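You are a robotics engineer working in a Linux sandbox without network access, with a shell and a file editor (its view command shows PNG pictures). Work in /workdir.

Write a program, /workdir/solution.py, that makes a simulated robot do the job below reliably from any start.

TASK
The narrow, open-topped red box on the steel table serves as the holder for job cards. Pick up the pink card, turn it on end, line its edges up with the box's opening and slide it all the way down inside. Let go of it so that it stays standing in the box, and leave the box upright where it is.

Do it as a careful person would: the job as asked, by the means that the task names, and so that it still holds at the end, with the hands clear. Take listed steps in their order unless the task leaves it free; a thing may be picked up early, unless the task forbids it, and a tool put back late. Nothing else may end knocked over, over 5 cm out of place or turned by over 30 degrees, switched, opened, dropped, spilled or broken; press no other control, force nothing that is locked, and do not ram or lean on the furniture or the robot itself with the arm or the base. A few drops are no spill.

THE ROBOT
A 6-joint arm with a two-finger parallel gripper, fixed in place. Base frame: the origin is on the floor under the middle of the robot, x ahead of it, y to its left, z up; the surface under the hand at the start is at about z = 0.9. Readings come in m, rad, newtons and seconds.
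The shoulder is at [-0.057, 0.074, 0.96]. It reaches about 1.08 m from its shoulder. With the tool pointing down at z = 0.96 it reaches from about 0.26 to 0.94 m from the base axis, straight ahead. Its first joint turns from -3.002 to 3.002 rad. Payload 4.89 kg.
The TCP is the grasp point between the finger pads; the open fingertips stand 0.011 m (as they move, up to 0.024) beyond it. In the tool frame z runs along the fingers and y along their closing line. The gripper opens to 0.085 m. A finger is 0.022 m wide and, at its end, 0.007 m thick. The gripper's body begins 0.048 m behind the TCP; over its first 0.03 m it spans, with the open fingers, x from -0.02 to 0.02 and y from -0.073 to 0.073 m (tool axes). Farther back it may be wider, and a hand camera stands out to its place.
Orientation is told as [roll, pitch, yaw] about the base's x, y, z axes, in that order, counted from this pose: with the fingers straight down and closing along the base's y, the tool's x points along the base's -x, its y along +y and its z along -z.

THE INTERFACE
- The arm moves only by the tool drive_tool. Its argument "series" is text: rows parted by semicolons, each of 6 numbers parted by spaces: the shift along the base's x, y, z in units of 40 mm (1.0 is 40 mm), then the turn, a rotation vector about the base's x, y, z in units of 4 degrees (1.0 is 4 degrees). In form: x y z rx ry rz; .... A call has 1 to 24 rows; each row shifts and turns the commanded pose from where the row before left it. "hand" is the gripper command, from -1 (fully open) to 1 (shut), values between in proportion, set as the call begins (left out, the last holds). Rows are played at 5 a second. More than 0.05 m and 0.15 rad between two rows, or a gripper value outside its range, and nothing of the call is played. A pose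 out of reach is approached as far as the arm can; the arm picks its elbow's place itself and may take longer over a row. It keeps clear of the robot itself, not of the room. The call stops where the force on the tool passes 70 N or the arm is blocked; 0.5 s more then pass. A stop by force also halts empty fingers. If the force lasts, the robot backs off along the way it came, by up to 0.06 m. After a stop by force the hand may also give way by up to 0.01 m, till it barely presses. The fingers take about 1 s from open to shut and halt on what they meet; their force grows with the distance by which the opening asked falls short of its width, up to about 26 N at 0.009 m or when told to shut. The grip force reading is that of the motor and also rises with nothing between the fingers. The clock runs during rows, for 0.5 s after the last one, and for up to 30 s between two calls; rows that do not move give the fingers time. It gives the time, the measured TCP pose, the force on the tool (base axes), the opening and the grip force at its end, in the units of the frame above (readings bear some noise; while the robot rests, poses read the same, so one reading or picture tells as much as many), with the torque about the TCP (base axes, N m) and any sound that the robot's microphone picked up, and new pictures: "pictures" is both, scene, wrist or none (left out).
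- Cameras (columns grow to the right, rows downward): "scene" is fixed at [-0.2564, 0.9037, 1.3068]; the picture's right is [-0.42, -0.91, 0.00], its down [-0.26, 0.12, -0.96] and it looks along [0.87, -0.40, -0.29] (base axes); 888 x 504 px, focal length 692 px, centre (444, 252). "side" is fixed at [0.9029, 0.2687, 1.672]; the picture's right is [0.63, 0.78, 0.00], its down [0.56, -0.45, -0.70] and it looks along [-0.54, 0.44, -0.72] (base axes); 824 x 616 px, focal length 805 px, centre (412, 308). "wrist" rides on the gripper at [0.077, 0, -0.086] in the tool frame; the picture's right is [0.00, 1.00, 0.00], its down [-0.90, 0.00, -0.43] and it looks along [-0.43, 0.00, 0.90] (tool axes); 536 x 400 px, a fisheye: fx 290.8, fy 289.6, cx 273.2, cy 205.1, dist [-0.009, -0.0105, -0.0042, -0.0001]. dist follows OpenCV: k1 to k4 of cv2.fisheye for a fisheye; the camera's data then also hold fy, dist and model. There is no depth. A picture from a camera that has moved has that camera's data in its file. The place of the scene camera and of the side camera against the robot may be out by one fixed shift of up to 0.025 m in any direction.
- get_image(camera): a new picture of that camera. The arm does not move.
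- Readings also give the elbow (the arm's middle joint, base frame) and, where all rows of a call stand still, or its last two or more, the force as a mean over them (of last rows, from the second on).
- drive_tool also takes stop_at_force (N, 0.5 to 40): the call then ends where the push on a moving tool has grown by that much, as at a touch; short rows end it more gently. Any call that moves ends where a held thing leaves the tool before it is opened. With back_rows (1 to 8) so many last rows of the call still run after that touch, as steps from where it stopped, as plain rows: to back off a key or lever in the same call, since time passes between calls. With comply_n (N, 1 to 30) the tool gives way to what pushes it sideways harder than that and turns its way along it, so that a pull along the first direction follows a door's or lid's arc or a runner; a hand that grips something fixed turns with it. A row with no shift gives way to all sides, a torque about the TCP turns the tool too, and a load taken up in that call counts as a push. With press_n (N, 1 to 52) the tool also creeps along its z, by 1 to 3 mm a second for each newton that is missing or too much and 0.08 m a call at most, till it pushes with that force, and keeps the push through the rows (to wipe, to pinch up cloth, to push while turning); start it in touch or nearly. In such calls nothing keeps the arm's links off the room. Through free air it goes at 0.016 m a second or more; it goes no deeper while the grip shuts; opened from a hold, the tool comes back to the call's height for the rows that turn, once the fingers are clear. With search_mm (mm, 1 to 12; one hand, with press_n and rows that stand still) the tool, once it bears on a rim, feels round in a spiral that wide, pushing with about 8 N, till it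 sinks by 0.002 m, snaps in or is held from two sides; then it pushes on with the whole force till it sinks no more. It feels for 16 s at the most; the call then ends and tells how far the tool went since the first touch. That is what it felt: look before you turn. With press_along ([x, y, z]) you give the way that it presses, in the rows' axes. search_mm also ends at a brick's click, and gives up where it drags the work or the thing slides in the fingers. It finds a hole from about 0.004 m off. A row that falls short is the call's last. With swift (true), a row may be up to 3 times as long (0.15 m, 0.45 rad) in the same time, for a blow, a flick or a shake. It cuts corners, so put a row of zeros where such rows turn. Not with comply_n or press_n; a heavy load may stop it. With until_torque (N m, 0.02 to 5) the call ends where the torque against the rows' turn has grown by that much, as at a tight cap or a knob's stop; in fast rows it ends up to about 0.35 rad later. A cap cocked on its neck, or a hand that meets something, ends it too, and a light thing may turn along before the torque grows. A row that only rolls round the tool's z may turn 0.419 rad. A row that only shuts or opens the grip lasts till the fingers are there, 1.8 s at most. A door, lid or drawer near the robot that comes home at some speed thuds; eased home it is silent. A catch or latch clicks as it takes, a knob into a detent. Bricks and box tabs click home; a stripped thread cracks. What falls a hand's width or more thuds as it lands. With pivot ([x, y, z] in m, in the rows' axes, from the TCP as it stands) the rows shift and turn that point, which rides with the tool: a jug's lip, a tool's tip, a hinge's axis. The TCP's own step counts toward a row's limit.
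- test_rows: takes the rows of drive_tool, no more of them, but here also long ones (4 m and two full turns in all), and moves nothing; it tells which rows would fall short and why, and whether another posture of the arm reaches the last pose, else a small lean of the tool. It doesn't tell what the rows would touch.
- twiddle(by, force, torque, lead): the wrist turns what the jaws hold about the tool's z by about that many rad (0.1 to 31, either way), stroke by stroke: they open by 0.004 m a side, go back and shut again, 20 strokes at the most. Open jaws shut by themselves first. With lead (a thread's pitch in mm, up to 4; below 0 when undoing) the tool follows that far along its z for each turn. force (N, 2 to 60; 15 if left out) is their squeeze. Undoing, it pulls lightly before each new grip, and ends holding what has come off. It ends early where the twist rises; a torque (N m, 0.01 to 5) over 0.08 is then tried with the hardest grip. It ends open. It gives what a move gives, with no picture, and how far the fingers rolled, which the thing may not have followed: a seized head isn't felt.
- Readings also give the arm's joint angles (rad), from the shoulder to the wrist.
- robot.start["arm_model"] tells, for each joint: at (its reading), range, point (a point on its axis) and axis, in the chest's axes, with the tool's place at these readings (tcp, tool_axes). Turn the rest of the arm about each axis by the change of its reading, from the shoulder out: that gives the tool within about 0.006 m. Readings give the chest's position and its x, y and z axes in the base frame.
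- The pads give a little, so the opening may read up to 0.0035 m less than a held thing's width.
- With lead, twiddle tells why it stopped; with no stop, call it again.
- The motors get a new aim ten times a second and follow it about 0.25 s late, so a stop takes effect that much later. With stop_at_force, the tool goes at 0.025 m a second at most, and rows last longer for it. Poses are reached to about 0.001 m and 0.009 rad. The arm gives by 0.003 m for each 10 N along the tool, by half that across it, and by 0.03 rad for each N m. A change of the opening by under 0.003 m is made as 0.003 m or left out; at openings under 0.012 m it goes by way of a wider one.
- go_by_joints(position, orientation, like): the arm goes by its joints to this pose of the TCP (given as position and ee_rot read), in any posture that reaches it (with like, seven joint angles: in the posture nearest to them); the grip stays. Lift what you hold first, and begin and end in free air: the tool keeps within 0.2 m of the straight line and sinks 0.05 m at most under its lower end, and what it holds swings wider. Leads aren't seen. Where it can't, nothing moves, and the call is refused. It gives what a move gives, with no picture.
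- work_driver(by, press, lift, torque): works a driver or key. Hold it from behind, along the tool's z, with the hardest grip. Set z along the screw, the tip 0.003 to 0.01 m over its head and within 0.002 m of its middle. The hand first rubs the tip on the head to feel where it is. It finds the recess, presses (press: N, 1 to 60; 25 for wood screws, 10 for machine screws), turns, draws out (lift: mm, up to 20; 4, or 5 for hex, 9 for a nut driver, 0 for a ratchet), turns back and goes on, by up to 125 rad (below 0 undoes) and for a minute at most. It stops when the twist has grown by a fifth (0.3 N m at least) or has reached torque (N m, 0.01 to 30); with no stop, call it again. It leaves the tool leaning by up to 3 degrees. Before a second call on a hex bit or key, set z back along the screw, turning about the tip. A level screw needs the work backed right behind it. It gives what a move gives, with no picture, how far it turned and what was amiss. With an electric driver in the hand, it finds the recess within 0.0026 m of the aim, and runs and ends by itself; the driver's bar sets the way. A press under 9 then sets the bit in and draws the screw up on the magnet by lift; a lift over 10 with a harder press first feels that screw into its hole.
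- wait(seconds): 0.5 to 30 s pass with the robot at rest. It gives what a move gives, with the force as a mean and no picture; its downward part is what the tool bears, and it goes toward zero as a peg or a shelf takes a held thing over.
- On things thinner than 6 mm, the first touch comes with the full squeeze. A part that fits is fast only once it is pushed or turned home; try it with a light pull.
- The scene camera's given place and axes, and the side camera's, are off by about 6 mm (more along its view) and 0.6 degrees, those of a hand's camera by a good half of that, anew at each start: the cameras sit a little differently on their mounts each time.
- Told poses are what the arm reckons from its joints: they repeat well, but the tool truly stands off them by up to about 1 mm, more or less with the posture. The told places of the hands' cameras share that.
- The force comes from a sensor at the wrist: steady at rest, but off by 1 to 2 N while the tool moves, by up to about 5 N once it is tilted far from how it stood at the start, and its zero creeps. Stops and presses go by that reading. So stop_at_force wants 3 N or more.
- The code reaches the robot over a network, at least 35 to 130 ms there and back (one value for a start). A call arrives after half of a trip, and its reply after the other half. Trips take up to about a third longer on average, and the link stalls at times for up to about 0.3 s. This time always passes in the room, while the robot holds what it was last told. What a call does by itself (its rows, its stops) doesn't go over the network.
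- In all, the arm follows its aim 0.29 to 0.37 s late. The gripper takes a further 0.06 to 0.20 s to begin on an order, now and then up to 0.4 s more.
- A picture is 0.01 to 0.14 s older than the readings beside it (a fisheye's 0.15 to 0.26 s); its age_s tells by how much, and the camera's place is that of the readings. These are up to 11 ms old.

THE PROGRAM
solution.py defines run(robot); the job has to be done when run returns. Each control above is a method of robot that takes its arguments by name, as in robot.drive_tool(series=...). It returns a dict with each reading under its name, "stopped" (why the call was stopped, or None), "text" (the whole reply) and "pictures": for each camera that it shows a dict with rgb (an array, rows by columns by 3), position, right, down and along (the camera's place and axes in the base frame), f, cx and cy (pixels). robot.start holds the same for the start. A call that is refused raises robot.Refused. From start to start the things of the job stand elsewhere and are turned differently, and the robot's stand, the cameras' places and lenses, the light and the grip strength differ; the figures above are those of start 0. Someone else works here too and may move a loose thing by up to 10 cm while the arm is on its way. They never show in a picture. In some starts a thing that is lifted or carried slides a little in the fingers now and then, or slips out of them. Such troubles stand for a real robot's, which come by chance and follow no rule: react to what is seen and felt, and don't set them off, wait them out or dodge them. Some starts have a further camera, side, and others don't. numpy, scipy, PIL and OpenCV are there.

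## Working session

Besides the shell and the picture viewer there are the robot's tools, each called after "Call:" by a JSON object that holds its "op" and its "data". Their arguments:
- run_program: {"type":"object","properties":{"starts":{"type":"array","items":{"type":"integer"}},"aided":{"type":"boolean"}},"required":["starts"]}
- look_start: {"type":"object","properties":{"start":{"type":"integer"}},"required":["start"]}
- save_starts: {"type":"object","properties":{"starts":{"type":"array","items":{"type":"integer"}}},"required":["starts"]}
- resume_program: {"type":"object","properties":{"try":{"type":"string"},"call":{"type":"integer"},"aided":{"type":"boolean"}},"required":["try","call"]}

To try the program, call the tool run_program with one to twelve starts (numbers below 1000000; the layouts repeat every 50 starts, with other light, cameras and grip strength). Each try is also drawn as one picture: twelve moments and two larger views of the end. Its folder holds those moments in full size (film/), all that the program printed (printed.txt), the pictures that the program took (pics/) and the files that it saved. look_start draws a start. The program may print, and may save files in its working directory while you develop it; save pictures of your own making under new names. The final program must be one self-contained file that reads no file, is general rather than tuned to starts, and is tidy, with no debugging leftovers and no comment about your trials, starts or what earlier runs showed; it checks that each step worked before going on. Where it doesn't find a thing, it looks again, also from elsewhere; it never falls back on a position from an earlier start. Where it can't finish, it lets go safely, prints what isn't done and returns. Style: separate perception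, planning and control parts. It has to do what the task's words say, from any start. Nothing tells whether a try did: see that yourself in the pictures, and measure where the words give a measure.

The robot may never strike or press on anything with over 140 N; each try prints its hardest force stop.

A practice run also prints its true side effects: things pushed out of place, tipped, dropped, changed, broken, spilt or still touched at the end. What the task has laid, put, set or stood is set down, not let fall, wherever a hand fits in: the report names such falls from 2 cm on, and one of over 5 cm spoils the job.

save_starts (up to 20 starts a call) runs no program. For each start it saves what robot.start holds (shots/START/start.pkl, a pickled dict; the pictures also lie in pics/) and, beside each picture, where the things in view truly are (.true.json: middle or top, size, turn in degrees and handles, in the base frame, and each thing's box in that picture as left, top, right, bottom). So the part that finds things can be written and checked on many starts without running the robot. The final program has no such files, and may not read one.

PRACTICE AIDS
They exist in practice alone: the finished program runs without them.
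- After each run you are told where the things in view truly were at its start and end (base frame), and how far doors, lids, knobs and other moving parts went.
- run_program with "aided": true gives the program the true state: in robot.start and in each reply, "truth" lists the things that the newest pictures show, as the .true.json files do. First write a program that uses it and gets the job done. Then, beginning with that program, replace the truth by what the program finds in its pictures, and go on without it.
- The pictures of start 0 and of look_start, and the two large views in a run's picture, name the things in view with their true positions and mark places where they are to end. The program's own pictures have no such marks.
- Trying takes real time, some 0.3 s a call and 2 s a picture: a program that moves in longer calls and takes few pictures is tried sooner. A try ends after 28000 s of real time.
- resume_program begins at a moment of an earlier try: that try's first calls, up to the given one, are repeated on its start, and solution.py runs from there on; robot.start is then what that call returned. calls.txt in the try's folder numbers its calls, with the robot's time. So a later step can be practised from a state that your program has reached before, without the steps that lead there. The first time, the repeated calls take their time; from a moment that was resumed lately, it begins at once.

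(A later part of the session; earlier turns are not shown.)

```bash
cd /workdir; cat src/a_geometry.py src/b_perception.py
```

```text
"""Stand the pink job card on end in the red box.

The card is too thin to be pinched off the table, so the fingertips slide it part way over the
table's edge. There it is taken by its faces, turned on end, lined up with the box's opening,
lowered until it meets the box's floor, and let go leaning lightly towards one long wall.

Parts: geometry, perception, planning, control. Units are m, rad, N and s, in the base frame.
"""
import itertools
from typing import NamedTuple

import cv2
import numpy as np
from scipy import ndimage, optimize
from scipy.spatial.transform import Rotation

# ======================================================================================
# Geometry
# ======================================================================================

UP = np.array([0.0, 0.0, 1.0])
TOOL_DOWN = np.diag([-1.0, 1.0, -1.0])
TABLE_Z = 0.9
FULL_OPENING = 0.085

CARD_HALF = np.array([0.0635, 0.038, 0.001])    # along, across, through
BOX_HALF = np.array([0.070, 0.033, 0.039])
OPENING_HALF = np.array([0.065, 0.028])         # clear space inside the box
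RIM_HALF = np.array([0.066, 0.0268])            # outer outline of its pale rim
RIM_HEIGHT = 0.079
FLOOR_HEIGHT = 0.003
FILL_HEIGHT = 0.05                              # what is lower in the box can't be seen


def unit(vector):
    return vector / np.linalg.norm(vector, axis=-1, keepdims=True)


def turn(axis, angle):
    return Rotation.from_rotvec(np.asarray(axis, float) * angle).as_matrix()


def wrap(angle, period=2 * np.pi):
    return (angle + period / 2) % period - period / 2


def lattice(*axes):
    """All combinations of the given coordinates, one to a row."""
    return np.array(list(itertools.product(*axes)), float)


class Pose(NamedTuple):
    """A place and a matrix whose columns are the axes. A card's x runs along it, its z through
    it; a box's origin is under its middle; the table edge's x points in over the table."""
    p: np.ndarray
    R: np.ndarray

    @staticmethod
    def flat(x, y, yaw, z=0.0):
        return Pose(np.array([x, y, z], float), turn(UP, yaw))

    @property
    def yaw(self):
        return np.arctan2(self.R[1, 0], self.R[0, 0])

    def __matmul__(self, other):
        return Pose(self.p + self.R @ other.p, self.R @ other.R)

    def inverse(self):
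        return Pose(-self.R.T @ self.p, self.R.T)

    def to_base(self, points):
        return np.asarray(points) @ self.R.T + self.p

    def to_local(self, points):
        return (np.asarray(points) - self.p) @ self.R

    def shifted(self, shift):
        return Pose(self.p + shift, self.R)

    def turn_to(self, other):
        return Rotation.from_matrix(other.R @ self.R.T).as_rotvec()

    def towards(self, other, share):
        return Pose(self.p + share * (other.p - self.p), turn(self.turn_to(other), share) @ self.R)

    def nearest_twin(self, other):
        """This pose or the same turned half round its z, whichever points more like the other."""
        return self if self.R[:, 0] @ other.R[:, 0] >= 0 else self @ Pose.flat(0, 0, np.pi)


def apart(first, second):
    """About how far the points of a card-sized thing move from one pose to the other."""
    return np.linalg.norm(first.p - second.p) + 0.07 * np.linalg.norm(first.turn_to(second))


def fingertip_reach(opening):
    """How far the fingertips stand beyond the TCP."""
    return np.interp(opening, [0.0, 0.043, 0.056, FULL_OPENING], [0.024, 0.0223, 0.020, 0.011])



def card_in_box(box, heading, side, lean, shift, height):
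    """The pose of the card with the middle of its lower end at a shift (along, towards 'side')
    from the box's middle and a height over the table."""
    along = turn(UP, heading) @ box.R[:, 0]
    wall = side * box.R[:, 1]
    up = np.cos(lean) * UP + np.sin(lean) * unit(wall - (wall @ along) * along)
    foot = box.p + shift[0] * box.R[:, 0] + shift[1] * wall + height * UP
    return Pose(foot + CARD_HALF[0] * up, np.column_stack([-up, along, np.cross(along, up)]))
# ======================================================================================
# Perception
# ======================================================================================

class View:
    """One picture with its camera model. For the wrist camera the hand is masked out."""

    def __init__(self, picture, shift=0.0, tool=None, opening=0.0):
        self.rgb = np.asarray(picture["rgb"], np.float32)
        axes = np.column_stack([picture["right"], picture["down"], picture["along"]])
        self.pose = Pose(np.asarray(picture["position"], float) + shift, axes)
        self.focal = np.array([picture["f"], picture.get("fy", picture["f"])])
        self.centre = np.array([picture["cx"], picture["cy"]]) - 0.5
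        self.dist = picture.get("dist")
        self.usable = np.ones(self.rgb.shape[:2], np.float32)
        if tool is not None:
            self._mask_hand(tool, opening)

    def project(self, points):
        """Pixels of the points, and whether they lie in the lens's field."""
        local = self.pose.to_local(points)
        radius = np.hypot(local[..., 0], local[..., 1]) + 1e-9
        angle = np.arctan2(radius, local[..., 2])
        if self.dist is None:
            bent = np.tan(np.minimum(angle, 1.4))
        else:
            bent = angle * np.polyval([*self.dist[::-1], 1.0], np.minimum(angle, 1.4) ** 2)
        return self.centre + self.focal * local[..., :2] * (bent / radius)[..., None], angle < 1.0

    def ray(self, pixel):
        """Direction of a pixel; the fisheye's small distortion is left out."""
        flat = (np.asarray(pixel, float) - self.centre) / self.focal
        radius = np.linalg.norm(flat) + 1e-9
        angle = np.arctan(radius) if self.dist is None else radius
        return self.pose.R @ np.append(flat / radius * np.sin(angle), np.cos(angle))

    def sample(self, points, image=None):
        """Values of the picture (or of a map made from it) at a 2-D array of points, and where
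        they are seen."""
        pixels, in_field = self.project(points)
        pixels = pixels.astype(np.float32)
        values = cv2.remap(self.rgb if image is None else image, pixels, None, cv2.INTER_LINEAR)
        return values, in_field & (cv2.remap(self.usable, pixels, None, cv2.INTER_LINEAR) > 0.99)

    def _mask_hand(self, tool, opening):
        inner, tip = opening / 2, fingertip_reach(opening)
        finger = lattice([-0.012, 0.012], [inner, inner + 0.016], [tip - 0.04, tip])
        linkage = np.vstack([
            lattice([-0.02, 0.02], [inner - 0.003, inner + 0.031], [tip - 0.042]),
            lattice([-0.02, 0.02], [0.005, 0.06], [-0.08])])
        palm = lattice([-0.025, 0.025], [0.0, 0.04], [-0.08, -0.05])
        for part, side in itertools.product((finger, linkage, palm), (1, -1)):
            pixels, _ = self.project(tool.to_base(part * [1, side, 1]))
            cv2.fillConvexPoly(self.usable, cv2.convexHull(pixels.astype(np.int32)), 0.0)
        self.usable = cv2.erode(self.usable, np.ones((7, 7), np.uint8))


class Patch(NamedTuple):
    """A square raster on the x-y plane of a pose; columns run along x and rows along y."""
    plane: Pose
    half: float
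    cell: float

    @property
    def ticks(self):
        count = int(round(self.half / self.cell))
        return np.arange(-count, count + 1) * self.cell

    def points(self):
        x, y = np.meshgrid(self.ticks, self.ticks)
        return self.plane.to_base(np.stack([x, y, np.zeros_like(x)], -1))

    def read(self, raster, points):
        """Values of the raster at the points; zero off the patch."""
        cells = (self.plane.to_local(points) - self.ticks[0]) / self.cell
        return ndimage.map_coordinates(raster, [cells[..., 1], cells[..., 0]], order=0)


class Sighting(NamedTuple):
    pose: Pose
    support: float      # share of the visible outline that the picture bears out
    visible: float      # share of the outline in view
    scale: float        # seen size over true size


def ramp(values, low, high):
    return np.clip((values - low) / (high - low), 0.0, 1.0)


def magenta(rgb):
    """Above zero for pink, about zero for grey, white and beige."""
    logs = np.log(rgb + 8.0)
    return logs[..., 0] + logs[..., 2] - 2 * logs[..., 1]


def is_pink(rgb):
    """Pink under any usual light, or burnt out to white."""
    red, green, blue = np.moveaxis(rgb, -1, 0)
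    tinted = (magenta(rgb) > 0.05) & (red > 1.02 * green) & (blue > 0.88 * green)
    return (tinted & (red < 1.7 * green)) | (rgb.min(-1) > 240)


def paleness(rgb):
    """High for the card, low for the dark top and the red box."""
    return np.log(rgb[..., 1:].min(-1) + 20.0) + 2 * np.clip(magenta(rgb), -0.05, 0.15)


def redness(rgb):
    red, green, blue = np.moveaxis(rgb, -1, 0)
    strong = ramp((red - np.maximum(green, blue)) / (red + 15.0), 0.25, 0.5)
    not_orange = 1.0 - ramp((green - blue) / (red + 15.0), 0.16, 0.26)
    return (strong * not_orange).astype(np.float32)


def strongest_falls(profiles, offsets):
    """For each profile, the offset at which it falls fastest, and by how much it falls there."""
    fall = -ndimage.gaussian_filter1d(profiles, 1.5, axis=1, order=1, mode="nearest")
    peak = np.clip(fall.argmax(1), 1, len(offsets) - 2)
    before, at, after = (fall[np.arange(len(fall)), peak + k] for k in (-1, 0, 1))
    between = 0.5 * (after - before) / np.maximum(2 * at - before - after, 1e-6)
    step = offsets[1] - offsets[0]
    return offsets[peak] + np.clip(between, -1, 1) * step, 4 * at


def robust_solve(matrix, target, weights, tolerance):
    """Damped least squares that gives outliers little say."""
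    solution = np.zeros(matrix.shape[1])
    for width in (4, 2, 1, 1, 1):
        trust = weights / (1 + ((target - matrix @ solution) / (width * tolerance)) ** 2) ** 2
        normal = matrix.T @ (matrix * trust[:, None])
        normal += np.diag(1e-3 * np.diag(normal) + 1e-9)
        solution = np.linalg.solve(normal, matrix.T @ (trust * target))
    return solution


def fit_outline(view, pose, half, brightness, min_fall):
    """Slide, turn and scale a rectangle in its plane until it lies where brightness(colours)
    falls off outwards."""
    spots, normals = [], []
    for axis, side in itertools.product((0, 1), (1, -1)):
        normal, along = side * np.eye(3)[axis], np.eye(3)[1 - axis]
        for offset in np.arange(-half[1 - axis] + 0.006, half[1 - axis] - 0.005, 0.004):
            spots.append(normal * half[axis] + along * offset)
            normals.append(normal)
    spots, normals = np.array(spots), np.array(normals)
    matrix = np.column_stack([normals[:, :2], np.cross(spots, normals)[:, 2],
                              (spots * normals).sum(1)])
    pixel = np.linalg.norm(pose.p - view.pose.p) / view.focal[0]
    tolerance, scale = max(0.0012, 1.5 * pixel), 1.0
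    for reach in (0.010, 0.007, 0.004, 0.004):
        offsets = np.linspace(-1, 1, 25) * max(reach, 5 * pixel)
        colours, seen = view.sample(pose.to_base(
            scale * spots[:, None] + offsets[:, None] * normals[:, None]))
        seen = seen.all(1)
        places, falls = strongest_falls(brightness(colours), offsets)
        weights = seen * ramp(falls, 0.5 * min_fall, 2 * min_fall)
        step = robust_solve(matrix, places, weights, tolerance)
        pose = pose @ Pose.flat(*step[:3])
        scale = float(np.clip(scale + step[3], 0.8, 1.25))
    agree = seen & (falls > min_fall) & (np.abs(places - matrix @ step) < 1.5 * tolerance)
    return Sighting(pose, agree.sum() / max(seen.sum(), 1), seen.mean(), scale)


def fit_card(view, guess):
    """Refine a guess of the card's pose; None if what is there isn't the card."""
    face = lattice(np.linspace(-0.05, 0.05, 11), np.linspace(-0.028, 0.028, 7), [0.0])[None]
    colours, seen = view.sample(guess.to_base(face))
    if seen.mean() < 0.3:
        return None
    colour = np.median(colours[seen], 0)

    def likeness(rgb):
        unlike = np.linalg.norm(rgb - colour, axis=-1) / np.linalg.norm(colour)
        return -np.hypot(unlike, 0.5 * np.minimum(np.abs(magenta(rgb) - magenta(colour)), 0.2))

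    found = fit_outline(view, guess, CARD_HALF, likeness, 0.025)
    colours, seen = view.sample(found.pose.to_base(face))
    plain = (likeness(colours)[seen] > -0.25).mean() if seen.any() else 0.0
    good = is_pink(colour) and plain > 0.7 and found.support > 0.8 and found.visible > 0.4
    return found if good and abs(found.scale - 1) < 0.15 else None


def find_card(view, plane, radius, angles=np.arange(0, np.pi, np.pi / 24)):
    """Search the given plane around its origin for a plain, pale pink patch of the card's size."""
    patch = Patch(plane, radius + 0.09, 0.004)
    colours, seen = view.sample(patch.points(), cv2.GaussianBlur(view.rgb, (0, 0), 0.8))
    if not seen.any():
        return None
    pale = paleness(colours)
    pale = np.where(seen, pale - np.percentile(pale[seen], 40), 0.0).astype(np.float32)

    def mean_over(image, region):
        return cv2.filter2D(image, -1, (region / region.sum()).astype(np.float32))

    kernel_points = Patch(Pose.flat(0, 0, 0), 0.09, patch.cell).points()
    scores = []
    for angle in angles:
        outside = (np.abs(kernel_points @ turn(UP, angle)) - CARD_HALF)[..., :2].max(-1)
        face, ring = outside < -0.002, (outside > 0.002) & (outside < 0.014)
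        mean = mean_over(pale, face)
        spread = np.sqrt(np.maximum(mean_over(pale ** 2, face) - mean ** 2, 0.0))
        scores.append(mean - mean_over(pale, ring) - 0.5 * spread)
    best, best_angle = np.max(scores, 0), angles[np.argmax(scores, 0)]
    x, y = np.meshgrid(patch.ticks, patch.ticks)
    best *= cv2.blur((is_pink(colours) & seen).astype(np.float32), (17, 17)) ** 2
    best[np.hypot(x, y) > radius] = 0.0
    for _ in range(10):
        at = np.unravel_index(best.argmax(), best.shape)
        if best[at] < 0.03:
            break
        found = fit_card(view, plane @ Pose.flat(x[at], y[at], best_angle[at]))
        if found:
            return found
        best[np.hypot(x - x[at], y - y[at]) < 0.03] = 0.0
    return None


def card_plane(point):
    """The plane of the upper face of a card that lies on the table."""
    return Pose.flat(point[0], point[1], 0.0, TABLE_Z + 2 * CARD_HALF[2])


def lying(face):
    """The pose of a lying card's middle, from that of its upper face."""
    return face.shifted(-CARD_HALF[2] * UP)


def box_walls():
    """Points on the box's outer walls: places, normals, areas and how red the print is there."""
    places, normals, areas, reds = [], [], [], []
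    heights = np.arange(0.005, RIM_HEIGHT, 0.0096)
    for axis, side, height in itertools.product((0, 1), (1, -1), heights):
        normal, along = side * np.eye(3)[axis], np.eye(3)[1 - axis]
        taper = ramp(height, 0.045, RIM_HEIGHT) * np.array([0.001, 0.005])
        half, count = BOX_HALF[:2] - taper, (6, 12)[axis]
        upper = height > 0.045
        for share in (np.arange(count) + 0.5) / count * 2 - 1:
            places.append(normal * half[axis] + along * share * half[1 - axis] + height * UP)
            normals.append(unit(normal + UP * upper * (0.03, 0.15)[axis]))
            areas.append(0.0096 * 2 * half[1 - axis] / count)
            reds.append(1.0 if upper else (0.25, 0.65)[axis])
    return np.array(places), np.array(normals), np.array(areas), np.array(reds)


BOX_WALLS = box_walls()


def box_scores(view, red, guesses):
    """For rows of (x, y, yaw): how much red the box would explain, and how much it should."""
    places, normals, areas, reds = BOX_WALLS
    turns = Rotation.from_rotvec(np.outer(guesses[:, 2], UP)).as_matrix()
    origins = np.column_stack([guesses[:, :2], np.full(len(guesses), TABLE_Z)])
    points = np.einsum("gij,kj->gki", turns, places) + origins[:, None]
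    to_camera = view.pose.p - points
    facing = (np.einsum("gij,kj->gki", turns, normals) * unit(to_camera)).sum(-1)
    values, seen = view.sample(points, red)
    weights = seen * areas * np.maximum(facing, 0) / (to_camera ** 2).sum(-1)
    return (weights * reds * (2 * values - reds)).sum(1), (weights * reds ** 2).sum(1)


def match_box(view, near, radius):
    """The box pose around a point that best explains the red in the picture, and how well."""
    red = cv2.GaussianBlur(redness(view.rgb), (0, 0), 1.0)
    span = np.arange(-radius, radius + 1e-6, 0.015)
    guesses = lattice(span + near[0], span + near[1], np.arange(0, np.pi, np.pi / 12))
    leaders = guesses[np.argsort(-box_scores(view, red, guesses)[0])[:5]]
    for step in (0.006, 0.003, 0.003, 0.0015, 0.0015):
        moves = lattice(*[[-1, 0, 1]] * 3) * [step, step, 16 * step]
        guesses = leaders[:, None] + moves
        scores, expected = box_scores(view, red, guesses.reshape(-1, 3))
        leaders = guesses[np.arange(len(leaders)), scores.reshape(len(leaders), -1).argmax(1)]
    best = scores.argmax()
    quality = scores[best] / (expected[best] + 1e-4)
    return Pose.flat(*guesses.reshape(-1, 3)[best], TABLE_Z), quality


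def spot_boxes(view, reach=1.25):
    """Rough poses of red things on the table that look like the box, with a quality each."""
    blobs = cv2.morphologyEx((redness(view.rgb) * view.usable > 0.5).astype(np.uint8),
                             cv2.MORPH_CLOSE, np.ones((7, 7), np.uint8))
    _, _, stats, middles = cv2.connectedComponentsWithStats(blobs)
    found = []
    for (_, _, width, height, area), middle in zip(stats[1:], middles[1:]):
        ray = view.ray(middle)
        distance = (TABLE_Z + 0.05 - view.pose.p[2]) / min(ray[2], -1e-3)
        place, pixel = view.pose.p + distance * ray, distance / view.focal[0]
        sized = area * pixel ** 2 > 0.0007 and 0.05 < max(width, height) * pixel < 0.24
        if sized and np.hypot(*place[:2]) < reach:
            found.append(match_box(view, place, 0.075))
    return [(pose, quality) for pose, quality in found if quality > 0.55]


def fit_box(view, guess, support=0.8):
    """Refine a guess of the box's pose by its pale rim; None if the rim isn't there."""
    rim = fit_outline(view, guess.shifted(RIM_HEIGHT * UP), RIM_HALF,
                      lambda rgb: np.log(rgb[..., 1] + 10.0), 0.08)
    good = rim.support > support and rim.visible > 0.6 and abs(rim.scale - 1) < 0.08
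    return rim.pose.shifted(-RIM_HEIGHT * UP) if good else None


def find_box(view, near):
    """The box's pose from a close view: its red walls give a guess, its rim the fit."""
    guess, quality = match_box(view, near, 0.135)
    return fit_box(view, guess) if quality > 0.3 else None


def pinkness(view):
    """How surely each pixel shows the card: pink, not red, and paler or pinker than the table."""
    rgb = cv2.GaussianBlur(view.rgb, (0, 0), 0.8)
    table = np.median(rgb[view.usable > 0], 0)
    red, green, blue = np.moveaxis(np.log(rgb + 8.0), -1, 0)
    standing_out = magenta(rgb) - magenta(table) + 0.3 * (green - np.log(table[1] + 8.0))
    pink = np.minimum.reduce([ramp(magenta(rgb), 0.03, 0.11), ramp(standing_out, 0.13, 0.23),
                              ramp(green - red, -0.7, -0.55), ramp(blue - green, -0.1, -0.03)])
    return cv2.medianBlur(pink.astype(np.float32), 5)


def hidden_by_box(view, box, points):
    """Whether the box's walls or its filling hide the points from the camera."""
    eye, points = box.to_local(view.pose.p), box.to_local(points)
    height = points[..., 2:]
    to_rim = (eye - points) * np.maximum((RIM_HEIGHT - height) / (eye[2] - height), 0)
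    inside = [(np.abs(points + share * to_rim)[..., :2] < RIM_HALF + 0.002).all(-1)
              for share in (0.0, 0.33, 0.67, 1.0)]
    return np.any(inside, 0) & ~(np.all(inside, 0) & (height[..., 0] > FILL_HEIGHT))


def find_card_at_box(views, box):
    """The pose of a card that rests anyhow in, on or against the box, or None. It is the one whose
    visible part covers the most pink, and the least else, in all the views."""
    pinks, rng = [pinkness(view) for view in views], np.random.default_rng(0)
    face = lattice(np.linspace(-1, 1, 13), np.linspace(-1, 1, 8), [0.0]) * (CARD_HALF - 0.001)

    def evidence(points):
        """For each view and point: +1 if it looks pink, -1 if not, 0 if it can't be seen."""
        samples = (view.sample(points, pink) for view, pink in zip(views, pinks))
        return np.array([(2 * values - 1) * (seen & ~hidden_by_box(view, box, points))
                         for view, (values, seen) in zip(views, samples)])

    def cover(places, axes):
        """For each view and pose: the pink share of the card, weighted by how squarely it shows."""
        points = np.einsum("nij,kj->nki", axes, face) + places[:, None]
        facing = np.array([np.abs((axes[..., 2] * unit(view.pose.p - places)).sum(1)) for view in views])
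        sunk = np.maximum(TABLE_Z - points[..., 2].min(1), 0)
        return facing[..., None] * evidence(points) - 10 * sunk[:, None]

    span = np.arange(-0.18, 0.1801, 0.006)
    cells = box.to_base(lattice(span, span, np.arange(0.003, 0.15, 0.006)).reshape(len(span), -1, 3))
    votes = evidence(cells)
    hull = cells[(votes.sum(0) > 1.5) & (votes.min(0) > -0.5)]
    if len(hull) < 20:
        return None
    places, axes = rng.choice(hull, 3000), Rotation.random(3000, rng).as_matrix()
    leaders = np.argsort(-cover(places, axes).sum((0, 2)))[:24]
    places, axes = places[leaders], axes[leaders]
    for spread in np.geomspace(0.25, 0.015, 24):
        moves = spread * rng.normal(size=(2, len(places), 24, 3)) * (np.arange(24) > 0)[:, None]
        turns = Rotation.from_rotvec(moves[0].reshape(-1, 3)).as_matrix()
        places = (places[:, None] + 0.04 * moves[1]).reshape(-1, 3)
        axes = turns @ np.repeat(axes, 24, 0)
        scores = cover(places, axes).sum((0, 2)).reshape(-1, 24)
        best = (scores.argmax(1) + 24 * np.arange(len(scores)))[np.argsort(-scores.max(1))]
        best = best[:max(len(best) - 1, 4)]
        places, axes = places[best], axes[best]
    shown = cover(places[:1], axes[:1])
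    print('   cover %.2f purity %.2f hull %d' % (shown.sum() / len(face), shown.sum() / np.abs(shown).sum(), len(hull)))
    good = shown.sum() > 0.25 * len(face) and shown.sum() > 0.75 * np.abs(shown).sum()
    return Pose(places[0], axes[0]) if good else None


def stands_in(box, card):
    """Whether the card stands on end with its lower edge down in the box."""
    down = -np.sign(card.R[2, 0])
    corners = box.to_local(card.to_base(lattice([down], [-1, 1], [0]) * CARD_HALF))
    return (np.abs(corners[:, :2]) < BOX_HALF[:2] + 0.002).all() and corners[:, 2].max() < 0.02
```

```bash
cd /workdir; cat src/b2_perception.py src/c_planning.py
```

```text
def off_card(card, points):
    """How far the points lie outside the lying card's outline."""
    return (np.abs(card.to_local(points)) - CARD_HALF)[..., :2].max(-1)


class TableMap:
    """What pairs of wrist views, taken a short way apart, show of the table. Only the marks on its
    top lie at the same place in both; the floor and raised things shift."""

    def __init__(self, middle):
        self.patch = Patch(Pose.flat(*middle[:2], 0.0, TABLE_Z), 0.6, 0.002)
        self.points = self.patch.points()
        self.matches, self.pale, self.count = np.zeros((3, *self.points.shape[:2]), np.float32)
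        self.clutter = np.zeros_like(self.count)

    def add(self, views, card):
        colours, seen = zip(*(view.sample(self.points) for view in views))
        near = np.linalg.norm(self.points - views[1].pose.p, axis=-1) < 0.46
        seen = (seen[0] & seen[1] & near & (off_card(card, self.points) > 0.006)).astype(np.float32)

        def blur(values, width):
            spread = width / self.patch.cell
            return (cv2.GaussianBlur(values * seen, (0, 0), spread)
                    / (cv2.GaussianBlur(seen, (0, 0), spread) + 1e-6))

        greys = [np.log(rgb.mean(-1) + 10.0) for rgb in colours]
        a, b = (np.tanh((blur(grey, 0.0012) - blur(grey, 0.005)) / 0.04) for grey in greys)
        match = 2 * blur(a * b, 0.005) / (blur(a * a + b * b, 0.005) + 0.15)
        self.matches += seen * match
        self.pale += seen * (greys[1] - blur(greys[1], 0.04) > 0.3)
        self.count += seen
        self._find_clutter()

    def _find_clutter(self):
        """Mark wide patches that don't look like bare table, and faintly what wasn't seen."""
        disc = cv2.getStructuringElement(cv2.MORPH_ELLIPSE, (13, 13))
        usual = np.percentile(self.matches[self.count > 0] / self.count[self.count > 0], 75)
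        matches, count = (cv2.GaussianBlur(values, (0, 0), 3) for values in (self.matches, self.count))
        odd = (matches < 0.7 * usual * count) | (self.pale > 0.5 * self.count)
        odd = cv2.morphologyEx(odd.astype(np.float32), cv2.MORPH_OPEN, disc)
        self.clutter = np.maximum(cv2.dilate(odd, disc), 0.1 * (self.count == 0))

    def clutter_at(self, points):
        return self.patch.read(self.clutter, points)

    def rough_edge(self):
        """The line that parts the table from the floor on the robot's side, or None."""
        seen = self.count[::3, ::3] > 0
        points = self.points[::3, ::3][seen]
        flat = ramp(self.matches[::3, ::3][seen] / self.count[::3, ::3][seen], 0.2, 0.6)
        step, band, best = 0.005, 8, (0.5, None)
        for yaw in np.radians(np.arange(-75, 75.1, 1.0)):
            normal = turn(UP, yaw)[:, 0]
            bins = np.clip(points @ normal / step, 0, 299).astype(int)
            area, table = (np.append(0, np.bincount(bins, weights, 300).cumsum())
                           for weights in (None, flat))
            at = np.arange(2 * band, 300 - band)
            inner, outer = ((table[end] - table[end - band]) / (area[end] - area[end - band] + 40)
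                            for end in (at + band, at))
            score = (inner - outer) * (area[at] > 500) * (table[at] < 0.35 * area[at])
            if score.max() > best[0]:
                best = score.max(), Pose.flat(*(normal * step * at[score.argmax()])[:2], yaw, TABLE_Z)
        return best[1]


def fit_edge(views, guess, card):
    """The line near the guess where both views show a step in colour, or None."""
    edge = guess @ Pose.flat(0.01, guess.to_local(views[1].pose.p)[1], 0.0)
    along, offsets = np.arange(-0.24, 0.24, 0.002), np.arange(-0.055, 0.0551, 0.0005)
    points = edge.to_base(lattice(offsets, along, [0.0])).reshape(len(offsets), -1, 3)
    steps = []
    for view in views:
        colours, seen = view.sample(points)
        slope = ndimage.gaussian_filter(np.log(colours + 10.0), (2.5, 2, 0), order=(1, 0, 0))
        slope = np.hypot(slope.mean(-1), 2 * (slope[..., 0] - slope[..., 2]))
        seen = ndimage.minimum_filter(seen & (off_card(card, points) > 0.004), (13, 7))
        steps.append(seen * slope / (slope + 0.04))
    step = np.minimum(*steps)
    lines = lattice(np.arange(-0.03, 0.0301, 0.0005), np.arange(-0.1, 0.1001, 0.002))
    rows = np.rint((lines[:, :1] - lines[:, 1:] * along - offsets[0]) / 0.0005).astype(int)
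    strengths = step[rows, np.arange(len(along))].sum(1)
    best = strengths.argmax()
    if strengths[best] < max(35.0, 2.0 * np.median(strengths)):
        return None
    return edge @ Pose.flat(lines[best, 0], 0.0, lines[best, 1])


def wrist_camera_error(sightings):
    """The wrist camera's sideways error on its mount, from (view, card pose) pairs that show the
    resting card with the camera rolled differently."""
    rows, targets = [np.hstack([0.1 * np.eye(2), np.zeros((2, 2))])], [np.zeros(2)]
    for view, card in sightings:
        ray = card.p - view.pose.p
        onto_table = np.eye(3) - np.outer(ray, UP) / ray[2]
        rows.append(np.hstack([-(onto_table @ view.pose.R)[:2, :2], np.eye(2)]))
        targets.append(card.p[:2])
    error = np.linalg.lstsq(np.vstack(rows), np.concatenate(targets), rcond=None)[0][:2]
    return np.append(error, 0.0)


# ======================================================================================
# Planning
# ======================================================================================

SLIDE_OPENING = 0.056
APPROACH_OPENING = 0.018    # narrow, so that a finger can't pass under the table's top
REGRASP_OPENING = 0.028
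RELEASE_OPENING = 0.045
SLANTS = np.radians([32, 42, 52, 62])
PRESS_OFFSET = 0.02         # the fingertips press this far in from the card's middle
MIDDLE_INSIDE = 0.016       # the overhanging card's middle stays this far on the table
GRIP_DEPTH = 0.0125         # the TCP lies this far from the card's end
GRIP_LIFT = 0.0015          # the jaws meet this far above the lying card's middle
HOVER = 0.06                # the fingertips wait this far over the card
TRAVEL_MARGIN = 0.035
JOINT_WEIGHTS = np.array([1.5, 1.5, 1.2, 1.0, 1.0, 0.5])
LOW_THINGS = 0.03           # the arm's links keep this much more above the table


class Arm:
    """Kinematics of the six joints, with the elbow up and the wrist unflipped."""

    def __init__(self, start):
        model = start["arm_model"]
        moving = [k for k, axis in enumerate(model["axis"]) if np.any(axis)]
        point, axis = np.array(model["point"])[moving], np.array(model["axis"])[moving]
        self.moving = moving
        self.limits = np.array(model["range"])[moving]
        self.base = np.array(start["chest position"]) + point[0]
        self.upper = np.linalg.norm(np.cross(point[2] - point[1], axis[1]))
        self.fore = np.linalg.norm(np.cross(point[3] - point[2], axis[1]))
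        self.upper_aside, self.fore_aside, self.wrist_aside = (point[[1, 2, 4]] - point[0]) @ axis[1]
        self.wrist = (point[4] - point[5]) @ axis[4]
        self.hand = (np.array(model["tcp"]) - point[4]) @ axis[5]

    def forward(self, joints):
        """For rows of joint angles: TCP places, tool axes, and links as (from, to, radius)."""
        q = np.atleast_2d(joints).T[..., None]
        ahead = np.cos(q[0]) * [1, 0, 0] + np.sin(q[0]) * [0, 1, 0]
        left = np.cross(UP, ahead)
        elbow = self.base + self.upper * (np.sin(q[1]) * ahead + np.cos(q[1]) * UP)
        cuff = elbow + self.fore * (np.sin(q[1] + q[2]) * ahead + np.cos(q[1] + q[2]) * UP)
        pitch = q[1] + q[2] - q[3]
        link = np.cos(pitch) * ahead - np.sin(pitch) * UP
        knee = cuff + self.wrist_aside * left
        z = np.cos(q[4]) * left + np.sin(q[4]) * np.cross(left, link)
        x = -np.cos(q[5]) * link - np.sin(q[5]) * np.cross(z, link)
        base = np.broadcast_to(self.base, ahead.shape)
        links = [(base - 0.2 * UP, base + 0.02 * UP, 0.08),
                 (base, base + (self.upper_aside + 0.02) * left, 0.065),
                 (base + self.upper_aside * left, elbow + self.upper_aside * left, 0.06),
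                 (elbow + self.fore_aside * left, cuff + self.fore_aside * left, 0.045),
                 (cuff - 0.02 * left, cuff + 0.03 * left, 0.045),
                 (knee - 0.03 * link, knee + self.wrist * link, 0.05)]
        return knee + self.wrist * link + self.hand * z, np.stack([x, np.cross(z, x), z], -1), links

    def pose(self, joints):
        places, axes, _ = self.forward(joints)
        return Pose(places[0], axes[0])

    def solve(self, pose):
        """Joint angles for a pose, away from the joints' ends and the singularities, or None."""
        x, _, z = pose.R.T
        wrist = pose.p - self.hand * z - self.base
        radius = np.hypot(*wrist[:2])
        if radius < 2 * self.wrist_aside:
            return None
        q0 = np.arctan2(wrist[1], wrist[0]) - np.arcsin(self.wrist_aside / radius)
        ahead, left, _ = turn(UP, q0).T
        q4 = np.arccos(np.clip(z @ left, -1, 1))
        pitch = np.arctan2(-z @ ahead, -z[2])
        link = np.cos(pitch) * ahead - np.sin(pitch) * UP
        q5 = np.arctan2(np.cross(x, link) @ z, -link @ x)
        cuff = wrist - self.wrist * link
        out, up = cuff @ ahead, cuff[2]
        bend = (out ** 2 + up ** 2 - self.upper ** 2 - self.fore ** 2) / (2 * self.upper * self.fore)
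        q2 = np.arccos(np.clip(bend, -1, 1))
        q1 = np.arctan2(out, up) - np.arctan2(self.fore * np.sin(q2), self.upper + self.fore * bend)
        q3 = wrap(q1 + q2 - pitch - self.limits[3].mean()) + self.limits[3].mean()
        joints = np.array([q0, q1, q2, q3, q4, q5])
        return joints if self.leeway(joints) > 0 else None

    def leeway(self, joints):
        """How far joint angles lie from the joints' ends, the singularities and a folded arm."""
        q0, q1, q2, q3, q4, _ = joints.T
        ends = (np.ptp(self.limits, axis=1) / 2 - np.abs(joints - self.limits.mean(1))).min(-1)
        backmost = np.interp(q0, [0.2, 0.4], [-0.5, -0.23])
        folded = np.interp(q3, [-0.2, 0.0, 0.15, 0.38, 0.53, 0.63], [1.7, 1.9, 2.2, 2.55, 2.7, 2.76])
        return np.minimum.reduce([ends - 0.08, q1 - backmost, q2 - 0.22, q4 - 0.3, folded - q4])

    def solve_path(self, poses):
        """Joint angles for poses that the arm can follow without a jump, or None."""
        path = []
        for pose in poses:
            joints = self.solve(pose)
            if joints is None or (path and np.abs(joints - path[-1]).max() > 2.0):
                return None
            path.append(joints)


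def hand_spheres(opening):
    """The hand, its camera and the last link as rows of (x, y, z, radius) in the tool frame."""
    tip = fingertip_reach(opening)
    finger = [(x, opening / 2 + 0.004, tip - 0.005, 0.005) for x in (-0.007, 0.007)]
    finger += [(0, opening / 2 + 0.006, tip - 0.02, 0.012),
               (0, opening / 2 + 0.012, tip - 0.045, 0.02),
               (0, 0.03 + 0.3 * opening, -0.052, 0.02)]
    body = [(0, 0, -0.085, 0.04), (0, 0, -0.12, 0.042), (0, 0, -0.16, 0.045), (0, 0, -0.2, 0.045),
            (0, 0, -0.26, 0.05), (0.083, 0, -0.099, 0.023), (0.055, 0, -0.115, 0.015),
            (-0.047, 0, -0.082, 0.022)]
    return np.vstack([finger, np.array(finger) * [1, -1, 1, 1], body])


def block_distance(points, pose, half):
    outside = np.abs(pose.to_local(points)) - half
    return np.linalg.norm(np.maximum(outside, 0), axis=-1) + np.minimum(outside.max(-1), 0)


def segment_distance(points, start, end):
    """Distances from points (n, k, 3) to the segments (n, 3)."""
    span, offset = (end - start)[:, None], points - start[:, None]
    share = np.clip((offset * span).sum(-1) / (span ** 2).sum(-1), 0, 1)
    return np.linalg.norm(offset - share[..., None] * span, axis=-1)


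class Space(NamedTuple):
    """The arm among the known things. 'grip' is the held card's pose in the tool frame, 'card'
    that of the free card; what is None isn't there or isn't known yet."""
    arm: Arm
    opening: float
    edge: Pose = None
    box: Pose = None
    card: Pose = None
    grip: Pose = None

    def depth(self, points):
        """How far in over the table the points lie; without an edge, from the robot's front."""
        return (self.edge or Pose.flat(0.15, 0.0, 0.0)).to_local(points)[..., 0]

    def free_depth(self):
        """The table is taken as free of tall things only a little farther in than the job's own."""
        return max([0.5] + [self.depth(thing.p) + 0.11 for thing in (self.box, self.card) if thing])

    def table_distance(self, points):
        above = points[..., 2] - TABLE_Z
        if self.edge is None:
            return above
        outside = -self.depth(points)
        corner = np.hypot(np.maximum(above, 0), np.maximum(outside, 0))
        return corner + np.minimum(np.maximum(above, outside), 0)

    def rooms(self, joints, table=True):
        """For rows of joint angles: the room to the things around, and to the robot itself."""
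        places, axes, links = self.arm.forward(joints)
        spheres = hand_spheres(self.opening)
        if self.grip is not None:
            face = lattice(np.linspace(-1, 1, 5), [-1, 0, 1], [0]) * CARD_HALF
            spheres = np.vstack([spheres, np.column_stack([self.grip.to_base(face),
                                                           np.full(len(face), 0.003)])])
        points = np.einsum("nij,kj->nki", axes, spheres[:, :3]) + places[:, None]
        radii = spheres[:, 3]
        own = np.min([(segment_distance(points, start, end) - radii).min(1) - radius
                      for start, end, radius in links[:-1]], 0)
        stand = block_distance(points, Pose(self.arm.base - 0.6 * UP, np.eye(3)), [0.2, 0.2, 0.45])
        for start, end, radius in links[3:]:
            shares = np.linspace(0, 1, 5)[:, None]
            points = np.hstack([points, start[:, None] + shares * (end - start)[:, None]])
            radii = np.append(radii, np.full(5, radius))
        room = self.table_distance(points) if table else np.ones(points.shape[:2])
        room[:, len(spheres):] -= LOW_THINGS
        room = np.minimum(room, self.free_depth() + TRAVEL_MARGIN - self.depth(points))
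        if self.box is not None:
            room = np.minimum(room, block_distance(points, self.box.shifted(BOX_HALF[2] * UP), BOX_HALF))
        if self.card is not None:
            room = np.minimum(room, block_distance(points, self.card, CARD_HALF))
        return (room - radii).min(1), np.minimum(own - 0.016, stand.min(1) - 0.05)

    def clearance(self, joints, table=True):
        """The room to the things around; -1 where the arm meets itself."""
        around, own = self.rooms(joints, table)
        return np.where(own > 0, around, -1.0)

    def follow(self, poses, margin, table=True):
        """Joint angles for the poses if all are in reach and clear by the margin, else None."""
        path = self.arm.solve_path(poses)
        return path if path is not None and self.clearance(path, table).min() >= margin else None
< truncated lines 288-345 >
...ss in (40, 300):
            bends = optimize.least_squares(residuals, bends, slopes, args=(stiffness,), ftol=1e-3,
                                           max_nfev=25).x
        path = straight + waves @ bends.reshape(-1, 6)
        if lack(subdivide(path)).max() <= 0:
            return path
    return None


def plan_look(space, mount, start, lines, target, distance, facing=None, lift=0.0):
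    """Joint angles that aim the wrist camera at the target along one of the sight lines, the first
    preferred, and lie close to the start. The target shows an angle 'lift' above the picture's
    middle; the picture's top may be asked to face a direction."""
    options, to_tool = [], mount.inverse()
    rolls = [turn(UP, roll) @ turn([1, 0, 0], np.pi - lift) for roll in np.arange(24) * np.pi / 12]
    for rank, line in enumerate(lines):
        lean = Rotation.align_vectors([line], [-UP])[0].as_matrix()
        for axes in lean @ rolls:
            joints = space.arm.solve(Pose(target - distance * line, axes) @ to_tool)
            if joints is not None:
                askew = 0.0 if facing is None else 1.0 + axes[:, 1] @ facing
                options.append((joint_distance(joints, start) + strain(joints)
                                + 2 * rank / len(lines) + 8 * askew, *joints))
    if not options:
        return []
    costs, joints = np.array(options)[:, 0], np.array(options)[:, 1:]
    joints = joints[np.argsort(costs + exposure(space, joints))]
    return joints[space.clearance(joints) >= TRAVEL_MARGIN]


def sight_lines(*tilts):
    """Directions that lean from straight down by each of the tilts, all the way round."""
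    return [turn(UP, azimuth) @ [np.sin(tilt), 0.0, -np.cos(tilt)] for tilt in tilts
            for azimuth in (np.arange(0, 2 * np.pi, np.pi / 6) if tilt else [0.0])]


def strain(joints):
    """A cost that grows as the elbow straightens or the wrist nears a singularity."""
    joints = np.atleast_2d(joints)
    return (4 * np.maximum(0.7 - joints[:, 2], 0)
            + 4 * np.maximum(np.abs(joints[:, 4] - np.pi / 2) - 0.9, 0)).max()


def grip_for(slant, depth=GRIP_DEPTH):
    """The card's pose in the tool frame when its end is gripped with the fingers slanting across
    it. Its x points to the free end; with that end down, the hand's camera is below the hand."""
    along = np.array([np.sin(slant), 0.0, np.cos(slant)])
    across = np.array([np.cos(slant), 0.0, -np.sin(slant)])
    return Pose((CARD_HALF[0] - depth) * along - 0.008 * across,
                np.column_stack([along, across, np.cross(along, across)]))


class Insertion(NamedTuple):
    cost: float
    poses: list         # tool poses from over the opening down to the box's floor
    retreat: list
    card: Pose          # where the card is at the last of the poses
    joints: np.ndarray


# Ways into the box: a cost, the card's lean at the rim and at the floor, and how far its lower end
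# then stands from the middle towards the wall that it leans to. More lean gives more reach, but a
# card that leans by more than about 0.25 rad slides on until it spans the box.
LEANS = [(0.0, 0.07, 0.07, 0.016), (0.6, 0.3, 0.07, 0.016), (1.2, 0.35, 0.14, 0.014),
         (2.5, 0.45, 0.2, 0.011), (8.0, 0.55, 0.5, -0.018)]


def plan_insertions(space, box, grip):
    """For each end of the box that the hand can come from, the way in that leaves the card most
    upright and the arm most at ease."""
    options = []
    for side, (cost, first, last, aside), shift in itertools.product((1, -1), LEANS, (0, 0.01, -0.01)):
        stages = [(first, 0.0, RIM_HEIGHT + 0.03), (first, 0.0, RIM_HEIGHT),
                  ((first + 3 * last) / 4, aside / 2, RIM_HEIGHT / 2), (last, aside, FLOOR_HEIGHT)]
        options.append((cost + 100 * abs(shift), side, shift, stages))
    options.sort(key=lambda option: option[0])
    holding = space._replace(box=box, card=None, grip=None, opening=0.0)
    opened = holding._replace(opening=RELEASE_OPENING)
    best, to_tool = {}, grip.inverse()
    for (cost, side, shift, stages), end in itertools.product(options, (0, np.pi)):
        if end in best and cost >= best[end].cost:
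            continue
        cards = [card_in_box(box, end, side, lean, (shift, aside), height)
                 for lean, aside, height in stages]
        poses = [card @ to_tool for card in cards]
        joints = holding.follow(poses, 0.005)
        back = poses[-1].shifted(-0.05 * poses[-1].R[:, 2])
        retreat = [back, back.shifted(0.04 * UP - 0.03 * unit((back.p - space.arm.base) * [1, 1, 0]))]
        if joints is None or opened.follow([poses[-1], *retreat], 0.0) is None:
            continue
        wrist = poses[-1].p - space.arm.hand * poses[-1].R[:, 2]
        cost += strain(joints) + 5 * max(space.depth(wrist) - space.depth(box.p), 0.0)
        if end not in best or cost < best[end].cost:
            best[end] = Insertion(cost, poses, retreat, cards[-1], joints)
    return list(best.values())


def viewpoints(arm, insertion):
    """Joint angles on the way to the opening; from the first, the hand's camera sees the whole box."""
    hover = insertion.poses[0]
    backwards = hover.R[:, 2] / hover.R[2, 2] * [1, 1, 0]
    solved = (arm.solve(hover.shifted(distance * backwards)) for distance in (0.075, 0.04, 0.0))
    return [joints for joints in solved if joints is not None]


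def insertion_cost(insertion, start):
    return insertion.cost + 0.6 * joint_distance(start, insertion.joints[0])


class Pick(NamedTuple):
    cost: float
    card: Pose          # lying over the edge, its x pointing in over the table
    slant: float
    side: int


def gripped_pose(card, side, grip):
    """The tool pose that holds the lying card with this grip, coming from one side or the other."""
    face = Pose(card.p + GRIP_LIFT * UP, card.R @ np.diag([1.0, side, side]))
    return face @ grip.inverse()


def edge_waypoints(edge, tool):
    """From a gripping pose at the edge: the pose before it, the one above that, and the lift."""
    before = tool.shifted(-0.035 * tool.R[:, 2] - 0.025 * edge.R[:, 0])
    return before, before.shifted(0.07 * UP), tool.shifted(0.075 * UP)


def grasp_joints(space, card, side, grip):
    """The joint path that takes the overhanging card in this way; None if it can't be done."""
    tool = gripped_pose(card, side, grip)
    before, above, lifted = edge_waypoints(space.edge, tool)
    joints = space._replace(opening=APPROACH_OPENING, card=None, grip=None).follow(
        [above, before, tool, lifted], 0.006)
    if joints is None or space._replace(card=None, grip=grip).clearance(joints, False).min() < 0.015:
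        return None
    return joints


def plan_picks(space, card):
    """Places at the edge and grips that suit both the taking and the box, the best first."""
    edge, here = space.edge, space.edge.to_local(card.p)[1]
    picks = []
    for slant in SLANTS:
        grip = grip_for(slant)
        insertions = plan_insertions(space, space.box, grip)
        for side, approach, shift in itertools.product(
                (1, -1), np.radians([30, 38, 42, 46]), np.arange(-0.9, 0.901, 0.03)):
            skew = slant - approach
            if not insertions or abs(skew) > 0.4:
                continue
            target = edge @ Pose.flat(MIDDLE_INSIDE, here + shift, side * skew, CARD_HALF[2])
            leeway = [target @ Pose.flat(0.0, 0.012 * k, 0.04 * k) for k in (0, -1, 1)]
            paths = list(itertools.takewhile(
                lambda path: path is not None, (grasp_joints(space, pose, side, grip) for pose in leeway)))
            if len(paths) == len(leeway):
                cost = (min(insertion_cost(insertion, paths[0][-1]) for insertion in insertions)
                        + strain(paths[0]) + 2 * abs(shift) + 2 * abs(skew) + abs(slant - 0.7))
                picks.append(Pick(cost, target, slant, side))
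    return sorted(picks, key=lambda pick: pick.cost)


def plan_regrasp(space, card):
    """For a card that is propped on the box: a grip on a free end, and the tool's poses before
    taking it, at it and lifted; or None."""
    opened, options = space._replace(opening=REGRASP_OPENING, card=None), []
    for slant, depth, x, y in itertools.product(SLANTS, (GRIP_DEPTH, 0.003), (1, -1), (1, -1)):
        grip = grip_for(slant, depth)
        tool = Pose(card.p, card.R * [x, y, x * y]) @ grip.inverse()
        poses = [tool.shifted(-0.055 * tool.R[:, 2]), tool, tool.shifted((RIM_HEIGHT + 0.03) * UP)]
        joints = opened.follow(poses, 0.002)
        for insertion in [] if joints is None else plan_insertions(space, space.box, grip):
            options.append((insertion_cost(insertion, joints[-1]) + strain(joints) - 100 * depth,
                            (grip, poses)))
    return min(options, key=lambda option: option[0])[1] if options else None


class Slide(NamedTuple):
    cost: float
    hold: Pose          # the pressing tool in the card's frame
    cards: list         # the poses that the card is taken through


def pressing_pose(offset, yaw, tilt=0.0):
    """The tool, in the card's frame, with its fingertips on the card's face."""
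    axes = turn(UP, yaw) @ turn([0, 1, 0], tilt) @ TOOL_DOWN
    tips = np.array([offset, 0.0, CARD_HALF[2] + 0.011 * abs(np.sin(tilt))])
    return Pose(tips - fingertip_reach(SLIDE_OPENING) * axes[:, 2], axes)


def sweep(poses, shift=0.02, angle=0.25):
    """The poses with more put in between, at most a shift and an angle apart."""
    dense = [poses[0]]
    for a, b in zip(poses, poses[1:]):
        count = int(max(np.linalg.norm(b.p - a.p) / shift, np.linalg.norm(a.turn_to(b)) / angle)) + 1
        dense += [a.towards(b, k / count) for k in range(1, count + 1)]
    return dense


def rate_way(space, table, cards):
    """A cost for sliding the card through these poses; infinite if it would meet the box. Turning
    on the spot costs more than turning on the way, as the fingertips slip more easily then."""
    stops = np.column_stack([[card.p[:2] for card in cards], np.unwrap([card.yaw for card in cards])])
    legs = np.diff(stops, axis=0)
    lengths = np.linalg.norm(legs * [1, 1, 0.08], axis=1)
    on_the_spot = np.maximum(np.abs(legs[:, 2]) - 10 * np.hypot(legs[:, 0], legs[:, 1]), 0)
    steps = np.vstack([np.linspace(a, b, int(length / 0.015) + 2)
                       for a, b, length in zip(stops, stops[1:], lengths)])
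    face = lattice(np.linspace(-1, 1, 9), np.linspace(-1, 1, 6), [0]) * (CARD_HALF + 0.008)
    points = np.einsum("nij,kj->nki", Rotation.from_rotvec(np.outer(steps[:, 2], UP)).as_matrix(), face)
    points += np.column_stack([steps[:, :2], np.full(len(steps), TABLE_Z)])[:, None]
    room = block_distance(points * [1, 1, 0], space.box.shifted(-TABLE_Z * UP), BOX_HALF + [0, 0, 1]).min(1)
    if room.min() < min(0.012, room[0] - 0.002):
        return np.inf
    clutter = (table.clutter_at(points) * (space.depth(points) > 0.03)).mean(1)
    return 3 * lengths.sum() + 0.8 * on_the_spot.sum() + 3 * clutter.sum()


def can_drag(space, cards, hold):
    """Whether the arm can keep this hold through the poses, with its fingertips over the table."""
    tools = [pose @ hold for pose in sweep(cards, 0.03)]
    tips = lattice([-0.011, 0.011], [-0.035, 0.035], [fingertip_reach(SLIDE_OPENING)])
    if min(space.depth(tool.to_base(tips)).min() for tool in tools) < 0.003:
        return False
    bare = space._replace(opening=SLIDE_OPENING, grip=None)
    ends = [pose.shifted(HOVER * UP) for pose in (tools[0], tools[-1])]
    path = bare.arm.solve_path([ends[0], *tools, ends[1]])
    return path is not None and bare._replace(card=None).clearance(path, False).min() >= 0.008


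def plan_slide(space, table, card, target):
    """A way to slide the card to the target, clear of the box and round other things, or None."""
    edge = space.edge
    holds = [pressing_pose(PRESS_OFFSET, quarter * np.pi / 2) for quarter in (0, 2, 1, 3)]
    holds = [hold for hold in holds if can_drag(space, [target], hold)]
    depth, along, _ = edge.to_local(card.p)
    goal_along, ways = edge.to_local(target.p)[1], []
    for start in (card, card @ Pose.flat(0, 0, np.pi)):
        usable = [hold for hold in holds if can_drag(space, [start], hold)]
        if not usable:
            continue
        if depth < 0.05 and start.R[:, 0] @ target.R[:, 0] > 0.95 and abs(goal_along - along) < 0.05:
            ways.append((0.0, [start, target], usable))
        for lane, aside, turned in itertools.product(
                (0.06, 0.1, 0.16, 0.24), (0.0, 0.07, -0.07, 0.14, -0.14),
                [(0, 0, 1), (0, 1, 1), (0.5, 0.5, 1)]):
            stops = [(max(depth, lane), along + aside), (lane, along + aside), (lane, goal_along)]
            cards = [Pose(edge.to_base([*stop, CARD_HALF[2]]), start.towards(target, share).R)
                     for stop, share in zip(stops, turned)]
            ways.append((2 * lane, [start, *cards, target], usable))
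    rated = [(cost + rate_way(space, table, cards), cards, usable) for cost, cards, usable in ways]
    for cost, cards, usable in sorted(rated, key=lambda entry: entry[0])[:35]:
        for hold in usable if np.isfinite(cost) else []:
            if can_drag(space, cards, hold):
                return Slide(cost, hold, cards)
    return None


def plan_fetch(space, table, card):
    """A short straight slide, with the hand leaning if need be, that brings an awkwardly lying card
    nearer to the middle of the arm's reach; or None."""
    goal = space.arm.base + 0.62 * unit((card.p - space.arm.base) * [1, 1, 0])
    goal = goal + max(0.15 - space.depth(goal), 0.0) * space.edge.R[:, 0]
    ways = []
    for length, bearing in itertools.product((0.07, 0.15), np.arange(16) * np.pi / 8):
        cards = [card, card.shifted(length * turn(UP, bearing)[:, 0])]
        if space.depth(cards[1].p) > 0.07:
            ways.append((rate_way(space, table, cards) + 10 * np.linalg.norm((goal - cards[1].p)[:2]), cards))
    holds = [pressing_pose(0.0, yaw, tilt) for tilt in (0.0, 0.3, -0.3, 0.55, -0.55, 0.75, -0.75)
             for yaw in np.arange(12) * np.pi / 6]
    holds = [hold for hold in holds if can_drag(space, [card], hold)]
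    for cost, cards in sorted(ways, key=lambda entry: entry[0])[:12]:
        for hold in holds if np.isfinite(cost) else []:
            if can_drag(space, cards, hold):
                return Slide(cost, hold, cards)
    return None


def plan_approach(space, table, card):
    """The pick and the slide to it that cost least together; without one, a fetch and no pick."""
    options = []
    for pick in plan_picks(space, card)[:40]:
        if len(options) == 10 or options and pick.cost > options[0][0].cost + 1.5:
            break
        slide = plan_slide(space, table, card, pick.card)
        if slide:
            options.append((pick, slide))
    if options:
        return min(options, key=lambda option: option[0].cost + option[1].cost)
    return None, plan_fetch(space, table, card)
```

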